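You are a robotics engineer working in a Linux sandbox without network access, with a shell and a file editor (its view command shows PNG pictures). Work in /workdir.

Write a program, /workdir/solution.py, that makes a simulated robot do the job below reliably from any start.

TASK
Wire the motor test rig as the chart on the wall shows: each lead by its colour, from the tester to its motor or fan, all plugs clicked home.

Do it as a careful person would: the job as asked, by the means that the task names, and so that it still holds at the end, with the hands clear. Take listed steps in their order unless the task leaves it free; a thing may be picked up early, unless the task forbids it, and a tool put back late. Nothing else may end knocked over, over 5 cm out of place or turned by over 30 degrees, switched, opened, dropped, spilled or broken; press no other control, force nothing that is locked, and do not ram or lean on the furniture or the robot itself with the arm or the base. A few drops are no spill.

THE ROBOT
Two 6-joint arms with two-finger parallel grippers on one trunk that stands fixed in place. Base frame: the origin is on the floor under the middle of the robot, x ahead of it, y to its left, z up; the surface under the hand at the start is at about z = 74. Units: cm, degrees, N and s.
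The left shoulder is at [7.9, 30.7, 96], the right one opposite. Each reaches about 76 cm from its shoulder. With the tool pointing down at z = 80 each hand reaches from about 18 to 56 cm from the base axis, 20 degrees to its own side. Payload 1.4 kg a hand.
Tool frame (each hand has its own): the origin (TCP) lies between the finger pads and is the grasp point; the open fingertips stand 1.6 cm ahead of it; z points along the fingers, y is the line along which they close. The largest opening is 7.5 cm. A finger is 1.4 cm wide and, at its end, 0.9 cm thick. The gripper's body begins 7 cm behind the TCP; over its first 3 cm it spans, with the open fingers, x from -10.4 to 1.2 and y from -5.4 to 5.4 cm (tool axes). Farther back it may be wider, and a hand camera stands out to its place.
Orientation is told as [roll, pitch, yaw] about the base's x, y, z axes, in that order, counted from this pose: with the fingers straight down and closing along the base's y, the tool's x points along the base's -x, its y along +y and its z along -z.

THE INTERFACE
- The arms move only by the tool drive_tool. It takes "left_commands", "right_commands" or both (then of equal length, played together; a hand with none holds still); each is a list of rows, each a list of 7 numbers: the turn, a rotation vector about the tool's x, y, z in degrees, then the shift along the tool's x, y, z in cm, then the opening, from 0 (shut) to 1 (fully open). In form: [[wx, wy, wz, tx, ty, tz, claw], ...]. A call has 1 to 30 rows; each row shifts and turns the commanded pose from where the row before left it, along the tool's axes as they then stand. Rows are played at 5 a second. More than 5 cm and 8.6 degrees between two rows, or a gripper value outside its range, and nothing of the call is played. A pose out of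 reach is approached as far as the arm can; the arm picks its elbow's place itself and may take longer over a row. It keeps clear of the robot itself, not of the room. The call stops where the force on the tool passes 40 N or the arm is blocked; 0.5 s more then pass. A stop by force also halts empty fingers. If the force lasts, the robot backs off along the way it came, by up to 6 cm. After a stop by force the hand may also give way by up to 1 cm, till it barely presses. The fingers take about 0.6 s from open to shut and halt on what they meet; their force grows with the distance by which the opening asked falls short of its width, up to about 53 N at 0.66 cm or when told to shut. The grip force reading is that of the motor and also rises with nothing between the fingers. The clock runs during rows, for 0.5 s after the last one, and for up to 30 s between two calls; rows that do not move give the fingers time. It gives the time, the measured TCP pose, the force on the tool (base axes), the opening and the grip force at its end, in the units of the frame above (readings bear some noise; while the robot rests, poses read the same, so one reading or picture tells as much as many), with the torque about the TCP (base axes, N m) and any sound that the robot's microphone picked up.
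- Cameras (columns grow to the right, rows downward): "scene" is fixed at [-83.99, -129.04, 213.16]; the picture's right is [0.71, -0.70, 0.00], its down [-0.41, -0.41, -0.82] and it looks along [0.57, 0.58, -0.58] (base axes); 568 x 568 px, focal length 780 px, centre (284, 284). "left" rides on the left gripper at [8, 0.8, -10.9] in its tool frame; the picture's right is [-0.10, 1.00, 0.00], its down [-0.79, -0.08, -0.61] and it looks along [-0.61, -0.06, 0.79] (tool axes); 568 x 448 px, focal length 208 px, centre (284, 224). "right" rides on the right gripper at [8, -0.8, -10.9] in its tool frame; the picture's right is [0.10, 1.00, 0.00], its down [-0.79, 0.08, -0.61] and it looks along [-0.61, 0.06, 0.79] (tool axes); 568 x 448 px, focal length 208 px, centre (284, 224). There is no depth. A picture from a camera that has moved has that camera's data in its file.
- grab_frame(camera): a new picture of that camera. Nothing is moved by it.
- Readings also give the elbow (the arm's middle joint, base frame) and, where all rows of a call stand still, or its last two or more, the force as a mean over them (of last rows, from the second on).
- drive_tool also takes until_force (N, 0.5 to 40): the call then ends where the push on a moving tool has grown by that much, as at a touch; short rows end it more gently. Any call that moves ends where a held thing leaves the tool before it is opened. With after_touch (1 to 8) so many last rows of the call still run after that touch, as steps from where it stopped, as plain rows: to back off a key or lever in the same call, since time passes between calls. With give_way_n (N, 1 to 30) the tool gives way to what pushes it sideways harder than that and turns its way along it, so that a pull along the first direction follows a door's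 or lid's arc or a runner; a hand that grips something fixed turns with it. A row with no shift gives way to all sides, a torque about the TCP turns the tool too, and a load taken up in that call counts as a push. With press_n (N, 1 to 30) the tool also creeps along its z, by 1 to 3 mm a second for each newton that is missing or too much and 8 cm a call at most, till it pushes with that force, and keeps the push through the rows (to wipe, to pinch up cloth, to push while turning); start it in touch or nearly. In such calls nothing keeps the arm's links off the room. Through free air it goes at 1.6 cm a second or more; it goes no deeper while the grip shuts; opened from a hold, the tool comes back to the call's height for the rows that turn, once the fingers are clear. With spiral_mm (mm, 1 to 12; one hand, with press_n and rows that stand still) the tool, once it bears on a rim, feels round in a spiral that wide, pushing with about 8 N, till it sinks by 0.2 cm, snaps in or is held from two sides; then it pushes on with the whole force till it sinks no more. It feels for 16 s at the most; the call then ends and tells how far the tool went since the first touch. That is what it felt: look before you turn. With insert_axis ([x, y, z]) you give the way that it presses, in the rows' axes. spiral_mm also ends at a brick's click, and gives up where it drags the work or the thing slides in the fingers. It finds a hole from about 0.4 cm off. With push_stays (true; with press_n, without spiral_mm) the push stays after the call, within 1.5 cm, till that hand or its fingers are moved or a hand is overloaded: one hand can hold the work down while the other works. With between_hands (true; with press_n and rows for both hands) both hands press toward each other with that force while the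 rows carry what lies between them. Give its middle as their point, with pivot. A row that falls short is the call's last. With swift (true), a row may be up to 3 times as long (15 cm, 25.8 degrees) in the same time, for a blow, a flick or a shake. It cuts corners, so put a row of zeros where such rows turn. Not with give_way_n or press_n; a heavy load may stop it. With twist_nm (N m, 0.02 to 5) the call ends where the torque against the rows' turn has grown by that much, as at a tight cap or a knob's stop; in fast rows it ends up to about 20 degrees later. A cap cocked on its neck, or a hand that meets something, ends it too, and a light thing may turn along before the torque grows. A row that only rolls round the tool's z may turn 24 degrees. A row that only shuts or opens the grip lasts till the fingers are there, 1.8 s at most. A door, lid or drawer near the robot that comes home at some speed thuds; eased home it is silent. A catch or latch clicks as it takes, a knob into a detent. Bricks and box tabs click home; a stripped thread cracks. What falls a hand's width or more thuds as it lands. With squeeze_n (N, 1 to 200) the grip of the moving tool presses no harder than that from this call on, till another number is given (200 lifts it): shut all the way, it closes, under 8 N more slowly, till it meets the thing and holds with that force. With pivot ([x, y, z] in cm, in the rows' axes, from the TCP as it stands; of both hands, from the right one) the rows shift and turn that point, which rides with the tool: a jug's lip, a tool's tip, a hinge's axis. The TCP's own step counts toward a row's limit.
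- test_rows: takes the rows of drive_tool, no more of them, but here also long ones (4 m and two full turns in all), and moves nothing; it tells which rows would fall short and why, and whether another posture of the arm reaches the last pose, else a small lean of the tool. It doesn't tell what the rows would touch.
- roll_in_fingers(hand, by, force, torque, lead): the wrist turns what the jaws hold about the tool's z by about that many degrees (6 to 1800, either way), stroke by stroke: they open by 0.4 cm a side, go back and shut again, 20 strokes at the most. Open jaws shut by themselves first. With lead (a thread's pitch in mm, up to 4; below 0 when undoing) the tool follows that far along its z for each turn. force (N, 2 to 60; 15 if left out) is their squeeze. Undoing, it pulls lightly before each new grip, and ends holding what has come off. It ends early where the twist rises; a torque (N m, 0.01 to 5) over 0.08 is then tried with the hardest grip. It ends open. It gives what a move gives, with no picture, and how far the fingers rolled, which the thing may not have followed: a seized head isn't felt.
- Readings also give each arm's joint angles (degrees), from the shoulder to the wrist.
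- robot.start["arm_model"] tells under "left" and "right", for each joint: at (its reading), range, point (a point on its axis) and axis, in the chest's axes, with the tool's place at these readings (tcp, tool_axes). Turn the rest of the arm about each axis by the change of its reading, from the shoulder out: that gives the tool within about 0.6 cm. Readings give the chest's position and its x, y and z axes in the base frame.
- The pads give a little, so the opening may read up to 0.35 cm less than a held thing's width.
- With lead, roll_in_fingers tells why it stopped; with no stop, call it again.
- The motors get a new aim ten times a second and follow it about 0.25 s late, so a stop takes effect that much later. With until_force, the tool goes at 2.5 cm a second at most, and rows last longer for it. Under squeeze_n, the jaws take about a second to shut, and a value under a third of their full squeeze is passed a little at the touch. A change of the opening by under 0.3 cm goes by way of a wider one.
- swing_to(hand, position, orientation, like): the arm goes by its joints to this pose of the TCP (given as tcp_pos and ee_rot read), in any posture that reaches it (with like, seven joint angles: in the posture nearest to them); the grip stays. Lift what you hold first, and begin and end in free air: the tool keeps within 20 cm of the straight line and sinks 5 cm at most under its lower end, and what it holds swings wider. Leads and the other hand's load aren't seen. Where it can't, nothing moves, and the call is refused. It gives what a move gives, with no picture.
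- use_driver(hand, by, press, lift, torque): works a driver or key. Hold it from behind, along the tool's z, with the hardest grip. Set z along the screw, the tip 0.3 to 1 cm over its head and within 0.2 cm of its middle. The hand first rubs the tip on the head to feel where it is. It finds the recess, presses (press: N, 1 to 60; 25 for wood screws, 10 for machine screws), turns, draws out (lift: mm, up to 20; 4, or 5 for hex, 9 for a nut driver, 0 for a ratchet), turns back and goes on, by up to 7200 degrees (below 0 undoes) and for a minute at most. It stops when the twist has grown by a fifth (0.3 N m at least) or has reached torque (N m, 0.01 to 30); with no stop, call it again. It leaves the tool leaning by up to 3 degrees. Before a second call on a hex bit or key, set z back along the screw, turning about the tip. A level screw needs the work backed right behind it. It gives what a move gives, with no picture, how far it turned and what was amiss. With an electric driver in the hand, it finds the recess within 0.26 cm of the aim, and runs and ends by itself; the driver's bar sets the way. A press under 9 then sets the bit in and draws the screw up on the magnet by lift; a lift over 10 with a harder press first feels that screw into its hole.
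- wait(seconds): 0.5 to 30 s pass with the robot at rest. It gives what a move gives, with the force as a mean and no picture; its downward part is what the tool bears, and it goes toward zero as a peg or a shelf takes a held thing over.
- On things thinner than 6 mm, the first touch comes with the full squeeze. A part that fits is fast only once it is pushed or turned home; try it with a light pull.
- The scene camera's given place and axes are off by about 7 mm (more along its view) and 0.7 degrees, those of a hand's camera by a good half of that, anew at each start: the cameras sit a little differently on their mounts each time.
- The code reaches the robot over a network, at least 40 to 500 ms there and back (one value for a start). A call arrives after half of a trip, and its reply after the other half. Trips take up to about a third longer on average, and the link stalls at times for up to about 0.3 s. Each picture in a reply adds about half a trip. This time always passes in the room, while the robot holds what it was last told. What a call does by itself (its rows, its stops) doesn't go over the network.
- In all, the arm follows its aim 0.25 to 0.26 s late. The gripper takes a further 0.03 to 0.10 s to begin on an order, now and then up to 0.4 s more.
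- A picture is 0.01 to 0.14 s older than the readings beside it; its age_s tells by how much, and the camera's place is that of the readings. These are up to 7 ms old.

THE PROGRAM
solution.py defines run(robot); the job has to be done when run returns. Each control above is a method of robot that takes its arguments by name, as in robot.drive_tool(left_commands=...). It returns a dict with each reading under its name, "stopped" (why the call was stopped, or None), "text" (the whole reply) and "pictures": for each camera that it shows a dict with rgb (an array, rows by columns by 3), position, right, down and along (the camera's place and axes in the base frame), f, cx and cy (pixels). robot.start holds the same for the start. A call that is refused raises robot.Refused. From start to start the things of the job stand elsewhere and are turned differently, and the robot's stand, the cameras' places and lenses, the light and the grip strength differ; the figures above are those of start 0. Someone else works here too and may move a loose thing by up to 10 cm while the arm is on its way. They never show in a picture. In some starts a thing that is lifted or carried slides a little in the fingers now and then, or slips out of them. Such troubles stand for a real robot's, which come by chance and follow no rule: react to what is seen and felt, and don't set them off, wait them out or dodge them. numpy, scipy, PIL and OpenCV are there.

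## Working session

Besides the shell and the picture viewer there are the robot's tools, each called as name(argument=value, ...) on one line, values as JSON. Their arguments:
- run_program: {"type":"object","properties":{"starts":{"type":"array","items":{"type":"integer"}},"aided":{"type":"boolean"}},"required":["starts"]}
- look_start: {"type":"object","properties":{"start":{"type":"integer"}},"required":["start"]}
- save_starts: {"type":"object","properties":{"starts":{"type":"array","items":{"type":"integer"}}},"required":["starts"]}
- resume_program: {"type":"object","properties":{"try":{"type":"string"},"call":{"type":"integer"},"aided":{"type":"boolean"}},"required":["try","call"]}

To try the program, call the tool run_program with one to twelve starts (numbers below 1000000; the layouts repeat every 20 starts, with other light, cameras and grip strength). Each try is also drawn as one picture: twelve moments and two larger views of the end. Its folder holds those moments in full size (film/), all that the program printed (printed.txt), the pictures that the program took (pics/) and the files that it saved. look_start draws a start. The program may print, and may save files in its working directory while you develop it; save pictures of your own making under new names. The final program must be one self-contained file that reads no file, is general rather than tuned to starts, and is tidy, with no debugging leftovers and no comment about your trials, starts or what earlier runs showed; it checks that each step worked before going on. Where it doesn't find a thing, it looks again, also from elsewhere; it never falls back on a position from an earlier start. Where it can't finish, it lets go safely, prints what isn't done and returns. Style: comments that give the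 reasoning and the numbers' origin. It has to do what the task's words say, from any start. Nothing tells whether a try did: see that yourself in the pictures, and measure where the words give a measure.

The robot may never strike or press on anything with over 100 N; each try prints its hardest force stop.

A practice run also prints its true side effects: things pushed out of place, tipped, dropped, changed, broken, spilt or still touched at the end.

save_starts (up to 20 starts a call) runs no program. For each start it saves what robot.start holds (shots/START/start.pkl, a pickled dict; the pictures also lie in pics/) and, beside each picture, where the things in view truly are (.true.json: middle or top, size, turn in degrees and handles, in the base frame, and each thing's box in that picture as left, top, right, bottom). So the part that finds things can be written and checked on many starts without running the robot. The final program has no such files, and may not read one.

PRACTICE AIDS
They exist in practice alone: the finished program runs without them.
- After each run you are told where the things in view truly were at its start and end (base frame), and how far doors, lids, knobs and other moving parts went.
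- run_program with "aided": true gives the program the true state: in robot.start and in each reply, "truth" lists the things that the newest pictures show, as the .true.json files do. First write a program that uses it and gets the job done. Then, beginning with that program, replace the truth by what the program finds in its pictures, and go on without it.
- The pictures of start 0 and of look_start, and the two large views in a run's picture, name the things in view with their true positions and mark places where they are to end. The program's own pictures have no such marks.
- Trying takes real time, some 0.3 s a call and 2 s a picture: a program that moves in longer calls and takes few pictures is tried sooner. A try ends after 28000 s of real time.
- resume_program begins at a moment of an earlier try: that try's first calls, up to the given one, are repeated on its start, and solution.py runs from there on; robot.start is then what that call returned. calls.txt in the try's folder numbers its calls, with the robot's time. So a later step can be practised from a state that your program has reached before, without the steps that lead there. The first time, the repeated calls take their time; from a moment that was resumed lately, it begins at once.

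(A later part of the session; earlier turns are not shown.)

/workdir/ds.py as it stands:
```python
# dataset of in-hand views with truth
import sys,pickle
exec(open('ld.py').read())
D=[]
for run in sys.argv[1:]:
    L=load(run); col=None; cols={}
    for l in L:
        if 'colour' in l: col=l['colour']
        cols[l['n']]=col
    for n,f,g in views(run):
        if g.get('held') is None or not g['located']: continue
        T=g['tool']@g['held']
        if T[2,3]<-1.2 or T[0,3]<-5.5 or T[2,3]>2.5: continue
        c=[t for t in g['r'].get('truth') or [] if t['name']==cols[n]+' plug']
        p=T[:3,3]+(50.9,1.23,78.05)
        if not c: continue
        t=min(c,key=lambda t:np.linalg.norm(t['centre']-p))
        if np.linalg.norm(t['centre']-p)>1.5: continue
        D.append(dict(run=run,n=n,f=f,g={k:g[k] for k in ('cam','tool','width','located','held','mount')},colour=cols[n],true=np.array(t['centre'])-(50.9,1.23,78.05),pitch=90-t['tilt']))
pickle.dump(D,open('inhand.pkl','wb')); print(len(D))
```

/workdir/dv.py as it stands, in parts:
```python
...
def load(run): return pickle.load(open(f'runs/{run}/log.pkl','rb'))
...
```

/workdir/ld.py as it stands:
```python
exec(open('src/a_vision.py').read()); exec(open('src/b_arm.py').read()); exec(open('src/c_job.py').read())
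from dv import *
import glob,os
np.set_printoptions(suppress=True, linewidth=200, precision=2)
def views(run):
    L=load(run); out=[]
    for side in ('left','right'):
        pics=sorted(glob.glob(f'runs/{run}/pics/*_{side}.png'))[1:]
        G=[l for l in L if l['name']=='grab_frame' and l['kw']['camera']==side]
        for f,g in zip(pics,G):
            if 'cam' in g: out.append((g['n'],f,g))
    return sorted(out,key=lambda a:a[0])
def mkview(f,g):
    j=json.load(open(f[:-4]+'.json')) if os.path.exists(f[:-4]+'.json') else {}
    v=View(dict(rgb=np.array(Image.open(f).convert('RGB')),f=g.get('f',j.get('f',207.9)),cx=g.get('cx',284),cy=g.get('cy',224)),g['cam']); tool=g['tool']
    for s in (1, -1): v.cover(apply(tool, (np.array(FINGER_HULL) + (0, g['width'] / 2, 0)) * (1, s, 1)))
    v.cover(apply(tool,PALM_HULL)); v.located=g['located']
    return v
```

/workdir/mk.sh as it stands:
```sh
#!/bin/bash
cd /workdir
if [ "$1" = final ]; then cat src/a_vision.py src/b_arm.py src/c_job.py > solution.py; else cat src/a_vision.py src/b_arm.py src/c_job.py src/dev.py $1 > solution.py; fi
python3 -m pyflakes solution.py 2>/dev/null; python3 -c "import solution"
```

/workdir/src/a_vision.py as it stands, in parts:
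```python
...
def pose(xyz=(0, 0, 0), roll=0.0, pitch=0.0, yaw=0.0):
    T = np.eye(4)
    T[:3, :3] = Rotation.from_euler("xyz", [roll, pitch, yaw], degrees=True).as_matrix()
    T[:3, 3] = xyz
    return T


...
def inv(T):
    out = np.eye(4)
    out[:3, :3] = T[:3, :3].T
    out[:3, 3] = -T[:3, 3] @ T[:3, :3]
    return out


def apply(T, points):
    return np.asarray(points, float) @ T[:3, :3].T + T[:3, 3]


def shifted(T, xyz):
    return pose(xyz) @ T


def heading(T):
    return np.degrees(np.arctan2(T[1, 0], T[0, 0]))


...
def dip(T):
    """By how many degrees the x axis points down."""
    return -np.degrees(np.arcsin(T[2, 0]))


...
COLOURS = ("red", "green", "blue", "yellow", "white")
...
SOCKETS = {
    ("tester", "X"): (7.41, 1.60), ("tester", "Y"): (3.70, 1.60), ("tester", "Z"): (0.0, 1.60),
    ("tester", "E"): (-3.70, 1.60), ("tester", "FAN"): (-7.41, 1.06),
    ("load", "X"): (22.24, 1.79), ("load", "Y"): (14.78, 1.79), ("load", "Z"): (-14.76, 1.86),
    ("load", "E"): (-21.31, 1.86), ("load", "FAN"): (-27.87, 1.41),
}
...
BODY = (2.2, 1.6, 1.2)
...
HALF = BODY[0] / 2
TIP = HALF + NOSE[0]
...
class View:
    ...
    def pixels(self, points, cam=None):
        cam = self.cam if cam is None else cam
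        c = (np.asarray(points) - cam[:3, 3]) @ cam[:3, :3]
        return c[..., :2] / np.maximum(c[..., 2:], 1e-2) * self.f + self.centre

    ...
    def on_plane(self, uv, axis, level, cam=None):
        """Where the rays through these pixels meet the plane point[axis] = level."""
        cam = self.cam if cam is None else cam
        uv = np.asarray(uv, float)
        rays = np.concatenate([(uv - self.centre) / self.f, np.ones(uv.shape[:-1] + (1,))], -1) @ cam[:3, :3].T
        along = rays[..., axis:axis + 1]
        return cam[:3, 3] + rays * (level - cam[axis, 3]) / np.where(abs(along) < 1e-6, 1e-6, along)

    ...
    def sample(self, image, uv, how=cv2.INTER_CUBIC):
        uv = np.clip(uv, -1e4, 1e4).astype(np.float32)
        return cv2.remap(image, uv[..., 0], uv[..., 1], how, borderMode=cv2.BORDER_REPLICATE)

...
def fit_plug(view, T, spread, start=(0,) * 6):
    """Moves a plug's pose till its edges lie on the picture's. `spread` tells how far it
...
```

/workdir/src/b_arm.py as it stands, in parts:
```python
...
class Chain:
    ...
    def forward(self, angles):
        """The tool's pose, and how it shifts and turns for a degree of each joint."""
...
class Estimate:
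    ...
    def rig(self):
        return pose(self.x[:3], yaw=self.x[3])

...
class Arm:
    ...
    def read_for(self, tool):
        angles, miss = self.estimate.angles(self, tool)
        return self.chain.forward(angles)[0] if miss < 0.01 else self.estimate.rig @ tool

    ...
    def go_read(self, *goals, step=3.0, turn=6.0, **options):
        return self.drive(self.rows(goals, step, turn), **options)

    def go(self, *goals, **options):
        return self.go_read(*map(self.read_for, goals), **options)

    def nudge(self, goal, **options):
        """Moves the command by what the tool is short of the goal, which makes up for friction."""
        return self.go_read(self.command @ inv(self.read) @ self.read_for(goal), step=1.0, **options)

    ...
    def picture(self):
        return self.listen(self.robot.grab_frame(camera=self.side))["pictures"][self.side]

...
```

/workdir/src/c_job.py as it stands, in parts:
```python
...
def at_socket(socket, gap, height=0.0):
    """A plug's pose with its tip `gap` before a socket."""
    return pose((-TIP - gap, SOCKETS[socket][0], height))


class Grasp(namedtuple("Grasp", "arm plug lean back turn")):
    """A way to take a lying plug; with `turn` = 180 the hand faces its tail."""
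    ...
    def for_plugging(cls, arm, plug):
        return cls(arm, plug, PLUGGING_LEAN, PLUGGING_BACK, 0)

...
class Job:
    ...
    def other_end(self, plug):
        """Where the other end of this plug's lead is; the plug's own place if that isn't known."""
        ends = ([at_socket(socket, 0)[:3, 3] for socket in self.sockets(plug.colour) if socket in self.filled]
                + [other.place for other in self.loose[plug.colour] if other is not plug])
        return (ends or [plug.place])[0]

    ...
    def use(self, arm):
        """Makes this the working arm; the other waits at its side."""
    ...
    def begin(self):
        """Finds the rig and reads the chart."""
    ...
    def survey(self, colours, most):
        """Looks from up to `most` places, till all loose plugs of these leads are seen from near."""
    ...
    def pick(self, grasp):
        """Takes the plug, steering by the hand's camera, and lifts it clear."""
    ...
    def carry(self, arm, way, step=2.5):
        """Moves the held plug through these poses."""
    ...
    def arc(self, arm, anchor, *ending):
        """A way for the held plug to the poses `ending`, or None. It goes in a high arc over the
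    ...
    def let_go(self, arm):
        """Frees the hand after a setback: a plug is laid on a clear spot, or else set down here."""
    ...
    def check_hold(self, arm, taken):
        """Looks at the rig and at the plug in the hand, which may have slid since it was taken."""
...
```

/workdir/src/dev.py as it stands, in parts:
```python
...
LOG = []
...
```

```bash
cd /workdir && sed -i "s|pics=sorted(glob.glob(f'runs/{run}/pics/\*_{side}.png'))\[1:\]|pics=sorted(glob.glob(f'runs/{run}/pics/*_{side}.png'),key=lambda f:int(os.path.basename(f).split('_')[0]))[1:]|" ld.py && python3 ds.py 011_start1 013_start1 013_start2 013_start4 && cat > c11.py <<'E'
import sys,pickle
exec(open('ld.py').read())
D=pickle.load(open('inhand.pkl','rb'))
DYES={'red':(2,-1,-1),'green':(-1,1.4,-.4),'blue':(-1,0,1),'yellow':(.5,.5,-1)}
def old(v,tool,taken,colour):
    fits = [(*fit_plug(v, tool @ taken, [0.06, 0.1, 0.2 + abs(z), 1, 0.5, 1], (0, 0, z, 0, 0, 0)), z) for z in (0, -0.3, -0.6, 0.3)]
    return max(fits, key=lambda fit: fit[1] - 0.15 * abs(fit[2]))[:2]
def new(view,tool,taken,colour):
    T,f=old(view,tool,taken,colour)
    rear=T@pose((-HALF,0,0))
    zs=np.arange(0.3,2.4,0.02)
    y,z=np.meshgrid(np.linspace(-.55,.55,13),zs)
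    patch=view.sample(view.even,view.pixels(apply(rear,np.stack([0*y,y,z],-1))))
    swivels=np.arange(-3,60)
    tops=[view.on_plane(view.pixels(apply(rear@pose(pitch=-s),(BODY[0]-.03,0,BODY[2]/2-.03))),0,0,inv(rear)@view.cam)[2] for s in swivels]
    if colour=='white':
        fall=-np.gradient(np.median(patch.mean(2),1))*np.exp(-.5*((zs-tops[3])/.35)**2)
    else:
        d=np.array(DYES[colour]); c=np.median(patch@d/patch.mean(2),1)
        fall=-np.gradient(ndimage.gaussian_filter1d(c,2))
    fall[zs<.55]=0
    s=np.interp(zs[fall.argmax()],tops,swivels)
    return rear@pose(pitch=-s)@pose((HALF,0,0)),s
E=[]
for d in D:
    if d['true'][2]>1: continue
    v=mkview(d['f'],d['g']); tool=d['g']['cam']@inv(d['g']['mount']); row=[]
    for m in (old,new):
        T,f=m(v,tool,d['g']['held'],d['colour']); tipz=d['true'][2]-1.9*np.sin(np.radians(d['pitch']))
        row+=[dip(T)-d['pitch'],apply(T,(TIP,0,0))[2]-tipz,f]
    E.append(row)
    if abs(row[0])>3 or abs(row[3])>2.5 or abs(row[4])>.2: print(d['run'],d['n'],d['colour'],d['pitch'],np.round(row,2))
E=np.array(E); print(len(E),np.median(E,0),np.median(abs(E-np.median(E,0)),0)*1.48,E.std(0))
E
python3 c11.py
```

```text
126
011_start1 55 yellow -1 [ 0.99 -0.    0.47  3.99 -0.16 -3.  ]
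011_start1 57 yellow -1 [ 2.11 -0.29  0.5   3.69 -0.37 -1.57]
011_start1 88 yellow -26 [25.95 -1.37  0.55 -0.09 -0.05 26.05]
011_start1 90 yellow -37 [ 26.21  -1.17   0.56 -18.05   0.73  44.27]
011_start1 115 yellow -2 [ 0.31  0.09  0.58 -4.2   0.32  4.51]
011_start1 117 yellow -1 [ 0.55  0.09  0.49 -3.7   0.32  4.25]
011_start1 134 green 0 [-2.16  0.07  0.51 -5.57  0.25  3.41]
011_start1 136 green 2 [-2.55  0.02  0.5  -6.47  0.23  3.91]
011_start1 178 red -1 [-0.65 -0.05  0.47 -3.91  0.12  3.26]
011_start1 180 red 0 [-0.43  0.01  0.46 -4.9   0.24  4.47]
011_start1 220 red 0 [ -1.48   0.16   0.42 -11.89   0.7   10.41]
011_start1 222 red 1 [ -1.64   0.07   0.37 -14.57   0.74  12.93]
011_start1 228 red 12 [-15.11   0.83   0.44 -16.4    0.9    1.29]
011_start1 251 blue 1 [-0.48  0.1   0.55  2.52 -0.06 -3.  ]
013_start1 256 white 0 [-0.99  0.12  0.52 -2.71  0.21  1.72]
013_start1 288 blue 0 [  0.07  -0.01   0.41 -20.73   1.05  20.81]
013_start1 309 blue 1 [-1.42  0.1   0.52 -4.28  0.25  2.86]
013_start1 311 blue 1 [-0.85  0.11  0.51 -4.72  0.31  3.87]
013_start1 334 yellow -3 [ 3.21 -0.08  0.52 -4.21  0.31  7.41]
013_start1 336 yellow -3 [ 2.97 -0.12  0.6  -5.66  0.33  8.63]
013_start1 437 yellow -5 [ 5.12 -0.21  0.58  0.4   0.03  4.72]
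013_start1 439 yellow -5 [ 4.67 -0.23  0.58  0.44 -0.01  4.23]
013_start1 695 yellow -3 [ 2.62 -0.08  0.44  5.62 -0.24 -3.  ]
013_start1 697 yellow -2 [ 2.3  -0.1   0.52  5.3  -0.26 -3.  ]
013_start1 746 red 0 [ 0.14  0.1   0.58 -3.33  0.28  3.47]
013_start1 1216 green -1 [  1.21   0.08   0.42 -12.39   0.78  13.6 ]
013_start1 1218 green -2 [  1.87   0.07   0.48 -18.62   1.12  20.5 ]
013_start2 181 red 0 [-0.67  0.07  0.52 -3.48  0.21  2.81]
013_start2 185 red 7 [-0.26  0.04  0.53 -3.67  0.22  3.41]
013_start2 189 red -1 [ 0.25 -0.03  0.5  -3.19  0.15  3.43]
013_start2 225 red 3 [-3.01  0.17  0.64 -0.01  0.02 -3.  ]
013_start2 407 red 0 [-0.34  0.05  0.59 -2.5   0.16  2.16]
013_start2 465 white -4 [ 3.2  -0.32  0.55 -6.57  0.19  9.76]
013_start2 516 blue -2 [ 1.82  0.08  0.48 -1.93  0.27  3.75]
013_start2 518 blue -1 [ 1.25  0.01  0.49 -2.52  0.21  3.77]
013_start2 544 yellow 0 [-0.04  0.08  0.59 -3.2   0.25  3.16]
013_start2 548 yellow 16 [ -6.48   0.2    0.52 -10.27   0.4    3.8 ]
013_start2 550 yellow 4 [-5.57  0.38  0.53 -2.82  0.24 -2.75]
013_start2 552 yellow 4 [-5.26  0.31  0.45 -6.46  0.38  1.2 ]
013_start2 624 green -7 [ 7.07 -0.37  0.53  0.47 -0.02  6.61]
013_start2 626 green -7 [ 6.79 -0.36  0.53  0.8  -0.04  5.99]
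013_start2 647 green -5 [ 4.65 -0.23  0.49  7.65 -0.39 -3.  ]
013_start2 649 green -5 [ 5.31 -0.32  0.44 -3.63  0.14  8.94]
013_start2 657 green -1 [-0.48  0.07  0.52 -3.72  0.24  3.23]
013_start4 280 blue 7 [-1.21  0.19  0.56 -3.19  0.29  1.98]
013_start4 284 blue -1 [-0.45  0.15  0.58 -1.57  0.21  1.12]
013_start4 327 blue -44 [43.49 -2.08  0.58 -1.9   0.04 45.39]
013_start4 389 yellow 0 [-0.42  0.14  0.64  2.58 -0.01 -3.  ]
013_start4 391 yellow 0 [ 0.05  0.23  0.63 -2.33  0.36  2.38]
013_start4 413 yellow -7 [ 6.82 -0.31  0.64  7.16 -0.33 -0.34]
013_start4 415 yellow -7 [ 7.16 -0.27  0.64  7.52 -0.29 -0.36]
013_start4 556 green 0 [-0.05  0.09  0.51  2.95 -0.06 -3.  ]
013_start4 558 green -1 [ 0.75  0.05  0.59  3.75 -0.11 -3.  ]
013_start4 579 green 0 [ 0.66 -0.02  0.59 -3.22  0.18  3.88]
96 [-0.39  0.07  0.54 -1.15  0.12  0.81] [1.17 0.09 0.07 3.05 0.19 3.78] [6.39 0.33 0.07 5.09 0.26 7.99]
```

```bash
cd /workdir && cat > exp6.py <<'E'

COMPLIANCE = np.array([0.72]*3 + [5.7]*3)
def loaded(arm, tool, point, force):
    angles, _ = arm.estimate.angles(arm, tool)
    T, J = arm.chain.forward(angles)
    F = arm.estimate.rig[:3, 0] * force
    lever = arm.estimate.rig[:3, :3] @ (point - tool[:3, 3])
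    torque = (np.degrees(J[:3].T @ F) + J[3:].T @ np.cross(lever, F)) / 100
    return arm.chain.forward(angles + COMPLIANCE * torque)[0]
def report(job, arm, tag, socket):
    arm.picture(); T = arm.tool @ job.held[1]
    c = [t for t in arm.robot.truth if t['name'] == job.held[0] + ' plug']
    t = min(c, key=lambda t: np.linalg.norm(t['centre'] - T[:3, 3] - (50.9, 1.23, 78.05)))
    P = pose(np.array(t['centre']) - (50.9, 1.23 + SOCKETS[socket][0], 78.05), pitch=90 - t['tilt'], yaw=t['yaw'] + 90)
    r = [l for l in LOG if l['name'] == 'drive_tool'][-1]['r']
    print('  EXP', tag, 'read tip', apply(T, (TIP, 0, 0)) - (0, SOCKETS[socket][0], 0), 'pitch %.1f yaw %.1f' % (dip(T), heading(T)), 'TRUE tip', apply(P, (TIP, 0, 0)), 90 - t['tilt'], t['yaw'] + 90, 'F', r[arm.side + '_wrist_force'], r.get('heard'))
def trial(job, arm, socket, dy, dz, taken, full):
    print('EXP TRIAL', arm.side, socket, dy, dz)
    tool = lambda gap, k=1: shifted(at_socket(socket, gap), (0, dy * k, dz * k)) @ inv(job.held[1])
    arm.go(tool(2.0), step=1.5)
    for gap in (1.2, 0.7, 0.4):
        job.check_hold(arm, taken); arm.nudge(tool(gap))
    report(job, arm, 'start', socket)
    off = arm.command @ inv(arm.read)
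    tip = np.array([0, SOCKETS[socket][0], 0])
    for gap in (-0.2, -0.6):
        arm.go_read(off @ arm.read_for(tool(gap)), step=0.15)
        report(job, arm, 'gap %s' % gap, socket)
    before = arm.heard['snap']
    for F in (3, 6, 10, 14, 19, 24)[:6 if full else 1]:
        arm.go_read(off @ loaded(arm, tool(-0.8, 0), tip, F), step=0.3, turn=1.0)
        report(job, arm, 'F %s' % F, socket)
        if arm.heard['snap'] > before: break
    arm.go_read(off @ loaded(arm, tool(-0.6, 0), tip, 0), step=0.6, turn=2.0)
    report(job, arm, 'relaxed', socket)
    if arm.heard['snap'] > before:
        before = arm.heard['pop']
        for F in (5, 9, 13, 18, 24, 30):
            arm.go_read(off @ loaded(arm, tool(-0.4, 0), tip, -F), step=0.4, turn=1.5)
            report(job, arm, 'F %s' % -F, socket)
            if arm.heard['pop'] > before: break
    arm.go(tool(2.0), step=1.5)
def exp_run(self):
    self.begin(); self.survey(COLOURS, 5)
    for arm, sockets, colours in ((self.arms[1], [('tester', 'Z'), ('load', 'Z')], ('red', 'blue')), (self.arms[0], [('tester', 'Z'), ('load', 'Y')], ('yellow', 'green'))):
        self.survey(COLOURS, 5)
        g = min((Grasp.for_plugging(arm, p) for c in colours for p in self.loose[c]), key=self.grasp_cost)
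        self.use(arm); anchor = self.other_end(g.plug); self.pick(g); taken = self.held[1]
        for k, socket in enumerate(sockets):
            self.carry(arm, self.arc(arm, anchor, at_socket(socket, 2.2, 2.0)))
            for dy, dz in ((0, .3), (0, .55), (0, -.2), (0, -.35), (.3, .1), (-.3, .1), (.45, .1), (-.45, .1))[:8 if k == 0 else 0]:
                trial(self, arm, socket, dy, dz, taken, False)
            trial(self, arm, socket, 0, 0.1, taken, True)
        self.let_go(arm)
Job.run = exp_run
E
./mk.sh exp6.py
```

```text
(no output)
```

run_program(starts=[2,4], aided=true)

```text
start 2: the program ran to its end; ended at 399 s after 432 calls; force stops 0; side effects: none; picture: runs/014_start2/film.png
truly, at the start (base frame, cm): red lead middle [34.0, -12.3, 74.3]; red plug middle [44.4, -9.0, 74.6], turned -86.0 degrees; red plug middle [44.8, -14.2, 74.6], turned -86.0 degrees; green lead middle [33.7, 30.2, 74.3]; green plug middle [44.3, 27.5, 74.6], turned -118.0 degrees; green plug middle [41.8, 22.9, 74.6], turned -118.0 degrees; blue lead middle [27.3, -14.8, 74.4]; blue plug middle [37.4, -10.7, 74.6], turned -82.0 degrees; blue plug middle [38.3, -15.9, 74.6], turned -80.0 degrees; yellow lead middle [35.0, 7.4, 74.3]; yellow plug middle [44.5, 11.7, 74.6], turned -71.0 degrees; yellow plug middle [46.2, 6.8, 74.6], turned -71.0 degrees; white lead middle [30.5, 0.3, 74.3]; white plug middle [40.4, 4.9, 74.6], turned -79.0 degrees; white plug middle [41.4, -0.2, 74.6], turned -79.0 degrees
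truly, at the end (base frame, cm): red lead middle [35.5, -11.7, 74.7]; red plug middle [46.7, -7.4, 74.6], turned -77.0 degrees; red plug middle [45.3, -14.5, 74.8], turned -89.0 degrees; green lead middle [33.7, 30.2, 74.3]; green plug middle [44.3, 27.5, 74.6], turned -118.0 degrees; green plug middle [41.8, 22.9, 74.6], turned -118.0 degrees; blue lead middle [28.5, -10.4, 74.3]; blue plug middle [39.3, -10.5, 74.6], turned -109.0 degrees; blue plug middle [38.3, -15.8, 74.6], turned -106.0 degrees; yellow lead middle [32.3, 13.8, 74.3]; yellow plug middle [42.2, 15.7, 74.6], turned -90.0 degrees; yellow plug middle [43.2, 8.9, 74.6], turned -95.0 degrees; white lead middle [30.5, 0.3, 74.3]; white plug middle [40.4, 4.9, 74.6], turned -79.0 degrees; white plug middle [41.4, -0.2, 74.6], turned -79.0 degrees; folded orange t-shirt middle [19.1, -56.6, 77.1], turned -89.0 degrees
, 2.2, 0.6] None
  EXP gap -0.2 read tip [ 0.13 -0.06  0.08] pitch 0.1 yaw -0.4 TRUE tip [ 0.1  -0.03 -0.08] 4 0.0 F [-4.0, 2.0, 2.8] None
  EXP gap -0.6 read tip [ 0.32 -0.01  0.07] pitch 0.3 yaw -0.5 TRUE tip [ 0.2  -0.03 -0.08] 4 0.0 F [-5.7, 1.9, 4.4] None
  EXP F 3 read tip [0.72 0.2  0.12] pitch 0.9 yaw -0.2 TRUE tip [ 0.39 -0.03 -0.12] 5 0.0 F [-11.1, 2.1, 4.5] None
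   #393  heard: snap
  EXP F 6 read tip [1.19 0.3  0.24] pitch 0.7 yaw 0.1 TRUE tip [ 0.79 -0.03 -0.12] 5 0.0 F [-11.2, -0.7, 2.4] snap
  EXP relaxed read tip [ 0.72 -0.25  0.08] pitch 0.1 yaw -0.5 TRUE tip [ 0.8  -0.03 -0.08] 4 0.0 F [0.3, 0.2, 1.5] None
  EXP F -5 read tip [ 0.14 -0.54 -0.06] pitch -0.7 yaw -0.5 TRUE tip [ 0.6   0.   -0.02] 2 1.0 F [8.8, -0.2, 0.0] None
   #399  heard: pop
  EXP F -9 read tip [-4.13  0.3  -3.49] pitch 9.0 yaw -4.3 TRUE tip [-4.03  0.54 -3.48] 10 -4.0 F [-0.8, 0.6, 0.6] pop
  #402 arc -> top 18 end [-4.1  14.78  2.  ] [0. 0. 0.]
EXP TRIAL left ('load', 'Y') 0 0.1
  #405 check_hold -> held [ 0.13 -0.03 -0.04] [-0.2 -0.5 -0.2] plug [-3.81 14.69  0.22] [-0.6 -1.  -0.1] TRUE [47.0, 15.9, 78.3] yaw -2 tilt 90
  #407 check_hold -> held [ 0.13 -0.03 -0.02] [-0.3 -0.4 -0.2] plug [-3.11 14.76  0.14] [ 0.1 -0.4  0.1] TRUE [47.7, 16.0, 78.2] yaw -1 tilt 90
  #409 check_hold -> held [ 0.13 -0.03 -0.02] [-0.3 -0.4 -0.3] plug [-2.58 14.81  0.12] [ 0.2 -0.  -0.2] TRUE [48.2, 16.1, 78.1] yaw -2 tilt 89
  EXP start read tip [-0.46 -0.09  0.11] pitch 0.1 yaw -0.2 TRUE tip [-0.5  -0.01  0.02] 1 0.0 F [-2.0, 0.2, 0.2] None
  EXP gap -0.2 read tip [ 0.15 -0.02 -0.  ] pitch -0.1 yaw 0.2 TRUE tip [ 0.1   0.02 -0.08] 1 1.0 F [-3.2, 0.7, 1.3] None
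  EXP gap -0.6 read tip [ 0.41  0.01 -0.03] pitch 0.3 yaw 0.1 TRUE tip [ 0.3   0.02 -0.08] 1 1.0 F [-8.5, -0.3, 5.7] None
   #416  heard: snap
  EXP F 3 read tip [0.93 0.06 0.05] pitch 0.5 yaw 0.1 TRUE tip [ 0.7  -0.01 -0.08] 1 0.0 F [-8.5, 0.9, 4.0] snap
  EXP relaxed read tip [ 0.75 -0.08 -0.02] pitch -0.2 yaw -0.0 TRUE tip [ 0.7   0.02 -0.05] 0 1.0 F [-0.1, -0.1, 2.3] None
  EXP F -5 read tip [ 0.3  -0.4  -0.26] pitch -0.4 yaw -0.2 TRUE tip [ 0.6   0.02 -0.05] 0 1.0 F [6.0, 0.9, 1.7] None
   #422  heard: pop
  EXP F -9 read tip [-4.11  0.85 -3.84] pitch 9.7 yaw -1.4 TRUE tip [-4.01  1.16 -3.52] 5 -1.0 F [-1.1, 2.2, 2.9] pop
  #425 arc -> top 12 end [-8.8 14.3 -3.2] [0.6 0.3 0. ]
Not plugged in: tester X, tester Y, tester Z, tester E, tester FAN, load X, load Y, load Z, load E, load FAN
rig [49.21  2.47 78.56  1.71] real 591 cpu 63

start 4: the program ran to its end; ended at 424 s after 440 calls; force stops 0; side effects: none; picture: runs/014_start4/film.png
truly, at the start (base frame, cm): red lead middle [36.3, -16.4, 74.3]; red plug middle [45.4, -10.4, 74.6], turned -71.0 degrees; red plug middle [47.2, -15.2, 74.6], turned -70.0 degrees; green lead middle [35.2, 25.8, 74.4]; green plug middle [45.1, 30.3, 74.6], turned -80.0 degrees; green plug middle [46.1, 25.2, 74.6], turned -80.0 degrees; blue lead middle [27.7, -19.6, 74.4]; blue plug middle [38.3, -16.2, 74.6], turned -82.0 degrees; blue plug middle [38.3, -21.1, 74.6], turned -85.0 degrees; yellow lead middle [35.7, 17.9, 74.3]; yellow plug middle [46.2, 14.8, 74.6], turned -120.0 degrees; yellow plug middle [43.6, 10.3, 74.6], turned -120.0 degrees; white lead middle [34.8, 7.6, 74.3]; white plug middle [45.4, 5.0, 74.6], turned -117.0 degrees; white plug middle [43.0, 0.4, 74.6], turned -117.0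 degrees
truly, at the end (base frame, cm): red lead middle [32.9, -11.1, 74.6]; red plug middle [43.1, -11.5, 75.4], turned -104.0 degrees; red plug middle [43.4, -14.3, 74.6], turned -95.0 degrees; green lead middle [35.1, 26.1, 74.3]; green plug middle [45.1, 30.3, 74.6], turned -80.0 degrees; green plug middle [46.1, 25.2, 74.6], turned -80.0 degrees; blue lead middle [29.3, -14.1, 74.4]; blue plug middle [40.7, -11.1, 74.6], turned -87.0 degrees; blue plug middle [38.4, -21.1, 74.6], turned -115.0 degrees; yellow lead middle [32.2, 13.5, 74.4]; yellow plug middle [42.2, 15.5, 74.6], turned -95.0 degrees; yellow plug middle [43.3, 9.9, 74.6], turned -101.0 degrees; white lead middle [34.5, 7.6, 74.3]; white plug middle [45.4, 5.0, 74.6], turned -116.0 degrees; white plug middle [42.6, 0.4, 74.6], turned -117.0 degrees; folded orange t-shirt middle [19.0, -56.6, 77.1], turned -89.0 degrees
 2 1.0 F [-2.7, 1.1, 1.5] None
  EXP gap -0.6 read tip [0.2  0.02 0.05] pitch 0.5 yaw -0.3 TRUE tip [ 0.2   0.   -0.02] 2 1.0 F [-6.1, 1.2, 3.0] None
  EXP F 3 read tip [0.61 0.11 0.12] pitch 1.1 yaw -0.2 TRUE tip [ 0.5   0.   -0.05] 3 1.0 F [-9.6, 2.0, 3.3] None
   #399  heard: snap
  EXP F 6 read tip [1.07 0.16 0.25] pitch 0.9 yaw 0.1 TRUE tip [ 0.8   0.   -0.05] 3 1.0 F [-8.9, -0.7, 0.8] snap
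  EXP relaxed read tip [ 0.61 -0.31  0.05] pitch 0.1 yaw -0.3 TRUE tip [ 0.8   0.   -0.12] 2 1.0 F [-1.2, 0.7, 1.4] None
  EXP F -5 read tip [ 0.18 -0.56 -0.11] pitch -0.6 yaw -0.5 TRUE tip [ 0.7   0.   -0.05] 0 1.0 F [8.6, -0.8, 1.3] None
   #405  heard: pop
  EXP F -9 read tip [-3.79  0.31 -3.2 ] pitch 8.0 yaw -3.4 TRUE tip [-3.52  0.6  -3.21] 8 -2.0 F [0.7, 1.4, 2.0] pop
  #408 arc -> top 18 end [-4.1  14.78  2.  ] [0. 0. 0.]
EXP TRIAL left ('load', 'Y') 0 0.1
  #411 check_hold -> held [ 0.14 -0.06  0.09] [ 0.1 -0.5 -1. ] plug [-3.89 14.76  0.42] [-0.5 -0.4  0.2] TRUE [47.0, 16.0, 78.4] yaw 0 tilt 90
  #413 check_hold -> held [ 0.13 -0.07  0.09] [-0.1 -0.5 -0.9] plug [-3.12 14.74  0.14] [-0.2 -0.5 -0.1] TRUE [47.8, 16.1, 78.1] yaw 0 tilt 90
  #415 check_hold -> held [ 0.13 -0.06  0.09] [ 0.1 -0.4 -0.8] plug [-2.54 14.76  0.16] [0.3 0.2 0.2] TRUE [48.4, 16.0, 78.1] yaw 0 tilt 89
  EXP start read tip [-0.31  0.02  0.11] pitch 0.2 yaw 0.2 TRUE tip [-0.3   0.12  0.02] 1 1.0 F [-1.6, 1.4, 0.4] None
  EXP gap -0.2 read tip [ 0.08 -0.07 -0.03] pitch 0.3 yaw -0.2 TRUE tip [ 0.1   0.02 -0.05] 0 1.0 F [-2.6, -1.2, 2.5] None
  EXP gap -0.6 read tip [ 0.35 -0.09 -0.07] pitch 0.5 yaw -0.3 TRUE tip [ 0.3   0.02 -0.05] 0 1.0 F [-8.3, 2.4, 7.2] None
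  EXP F 3 read tip [ 0.77 -0.03  0.06] pitch 0.6 yaw -0.3 TRUE tip [ 0.6   0.02 -0.08] 1 1.0 F [-9.5, 1.3, 4.4] None
   #424  heard: snap
  EXP F 6 read tip [1.1  0.02 0.26] pitch 0.4 yaw -0.1 TRUE tip [ 0.8   0.02 -0.08] 1 1.0 F [-5.3, -2.7, -1.6] snap
  EXP relaxed read tip [ 0.74 -0.3   0.04] pitch -0.5 yaw -0.6 TRUE tip [ 0.8  -0.01 -0.02] -1 0.0 F [5.4, -1.6, -3.5] None
  EXP F -5 read tip [ 0.17 -0.44 -0.23] pitch -0.8 yaw -0.9 TRUE tip [0.5  0.02 0.02] -2 1.0 F [8.4, -1.6, 0.2] None
   #430  heard: pop
  EXP F -9 read tip [-3.9   0.67 -3.75] pitch 8.8 yaw -1.8 TRUE tip [-3.7   1.06 -3.48] 4 -1.0 F [1.3, -0.2, 2.3] pop
  #433 arc -> top 12 end [-8.8 14.3 -3.2] [0.  0.2 0. ]
Not plugged in: tester X, tester Y, tester Z, tester E, tester FAN, load X, load Y, load Z, load E, load FAN
rig [50.06  1.5  78.37  0.69] real 585 cpu 65
```

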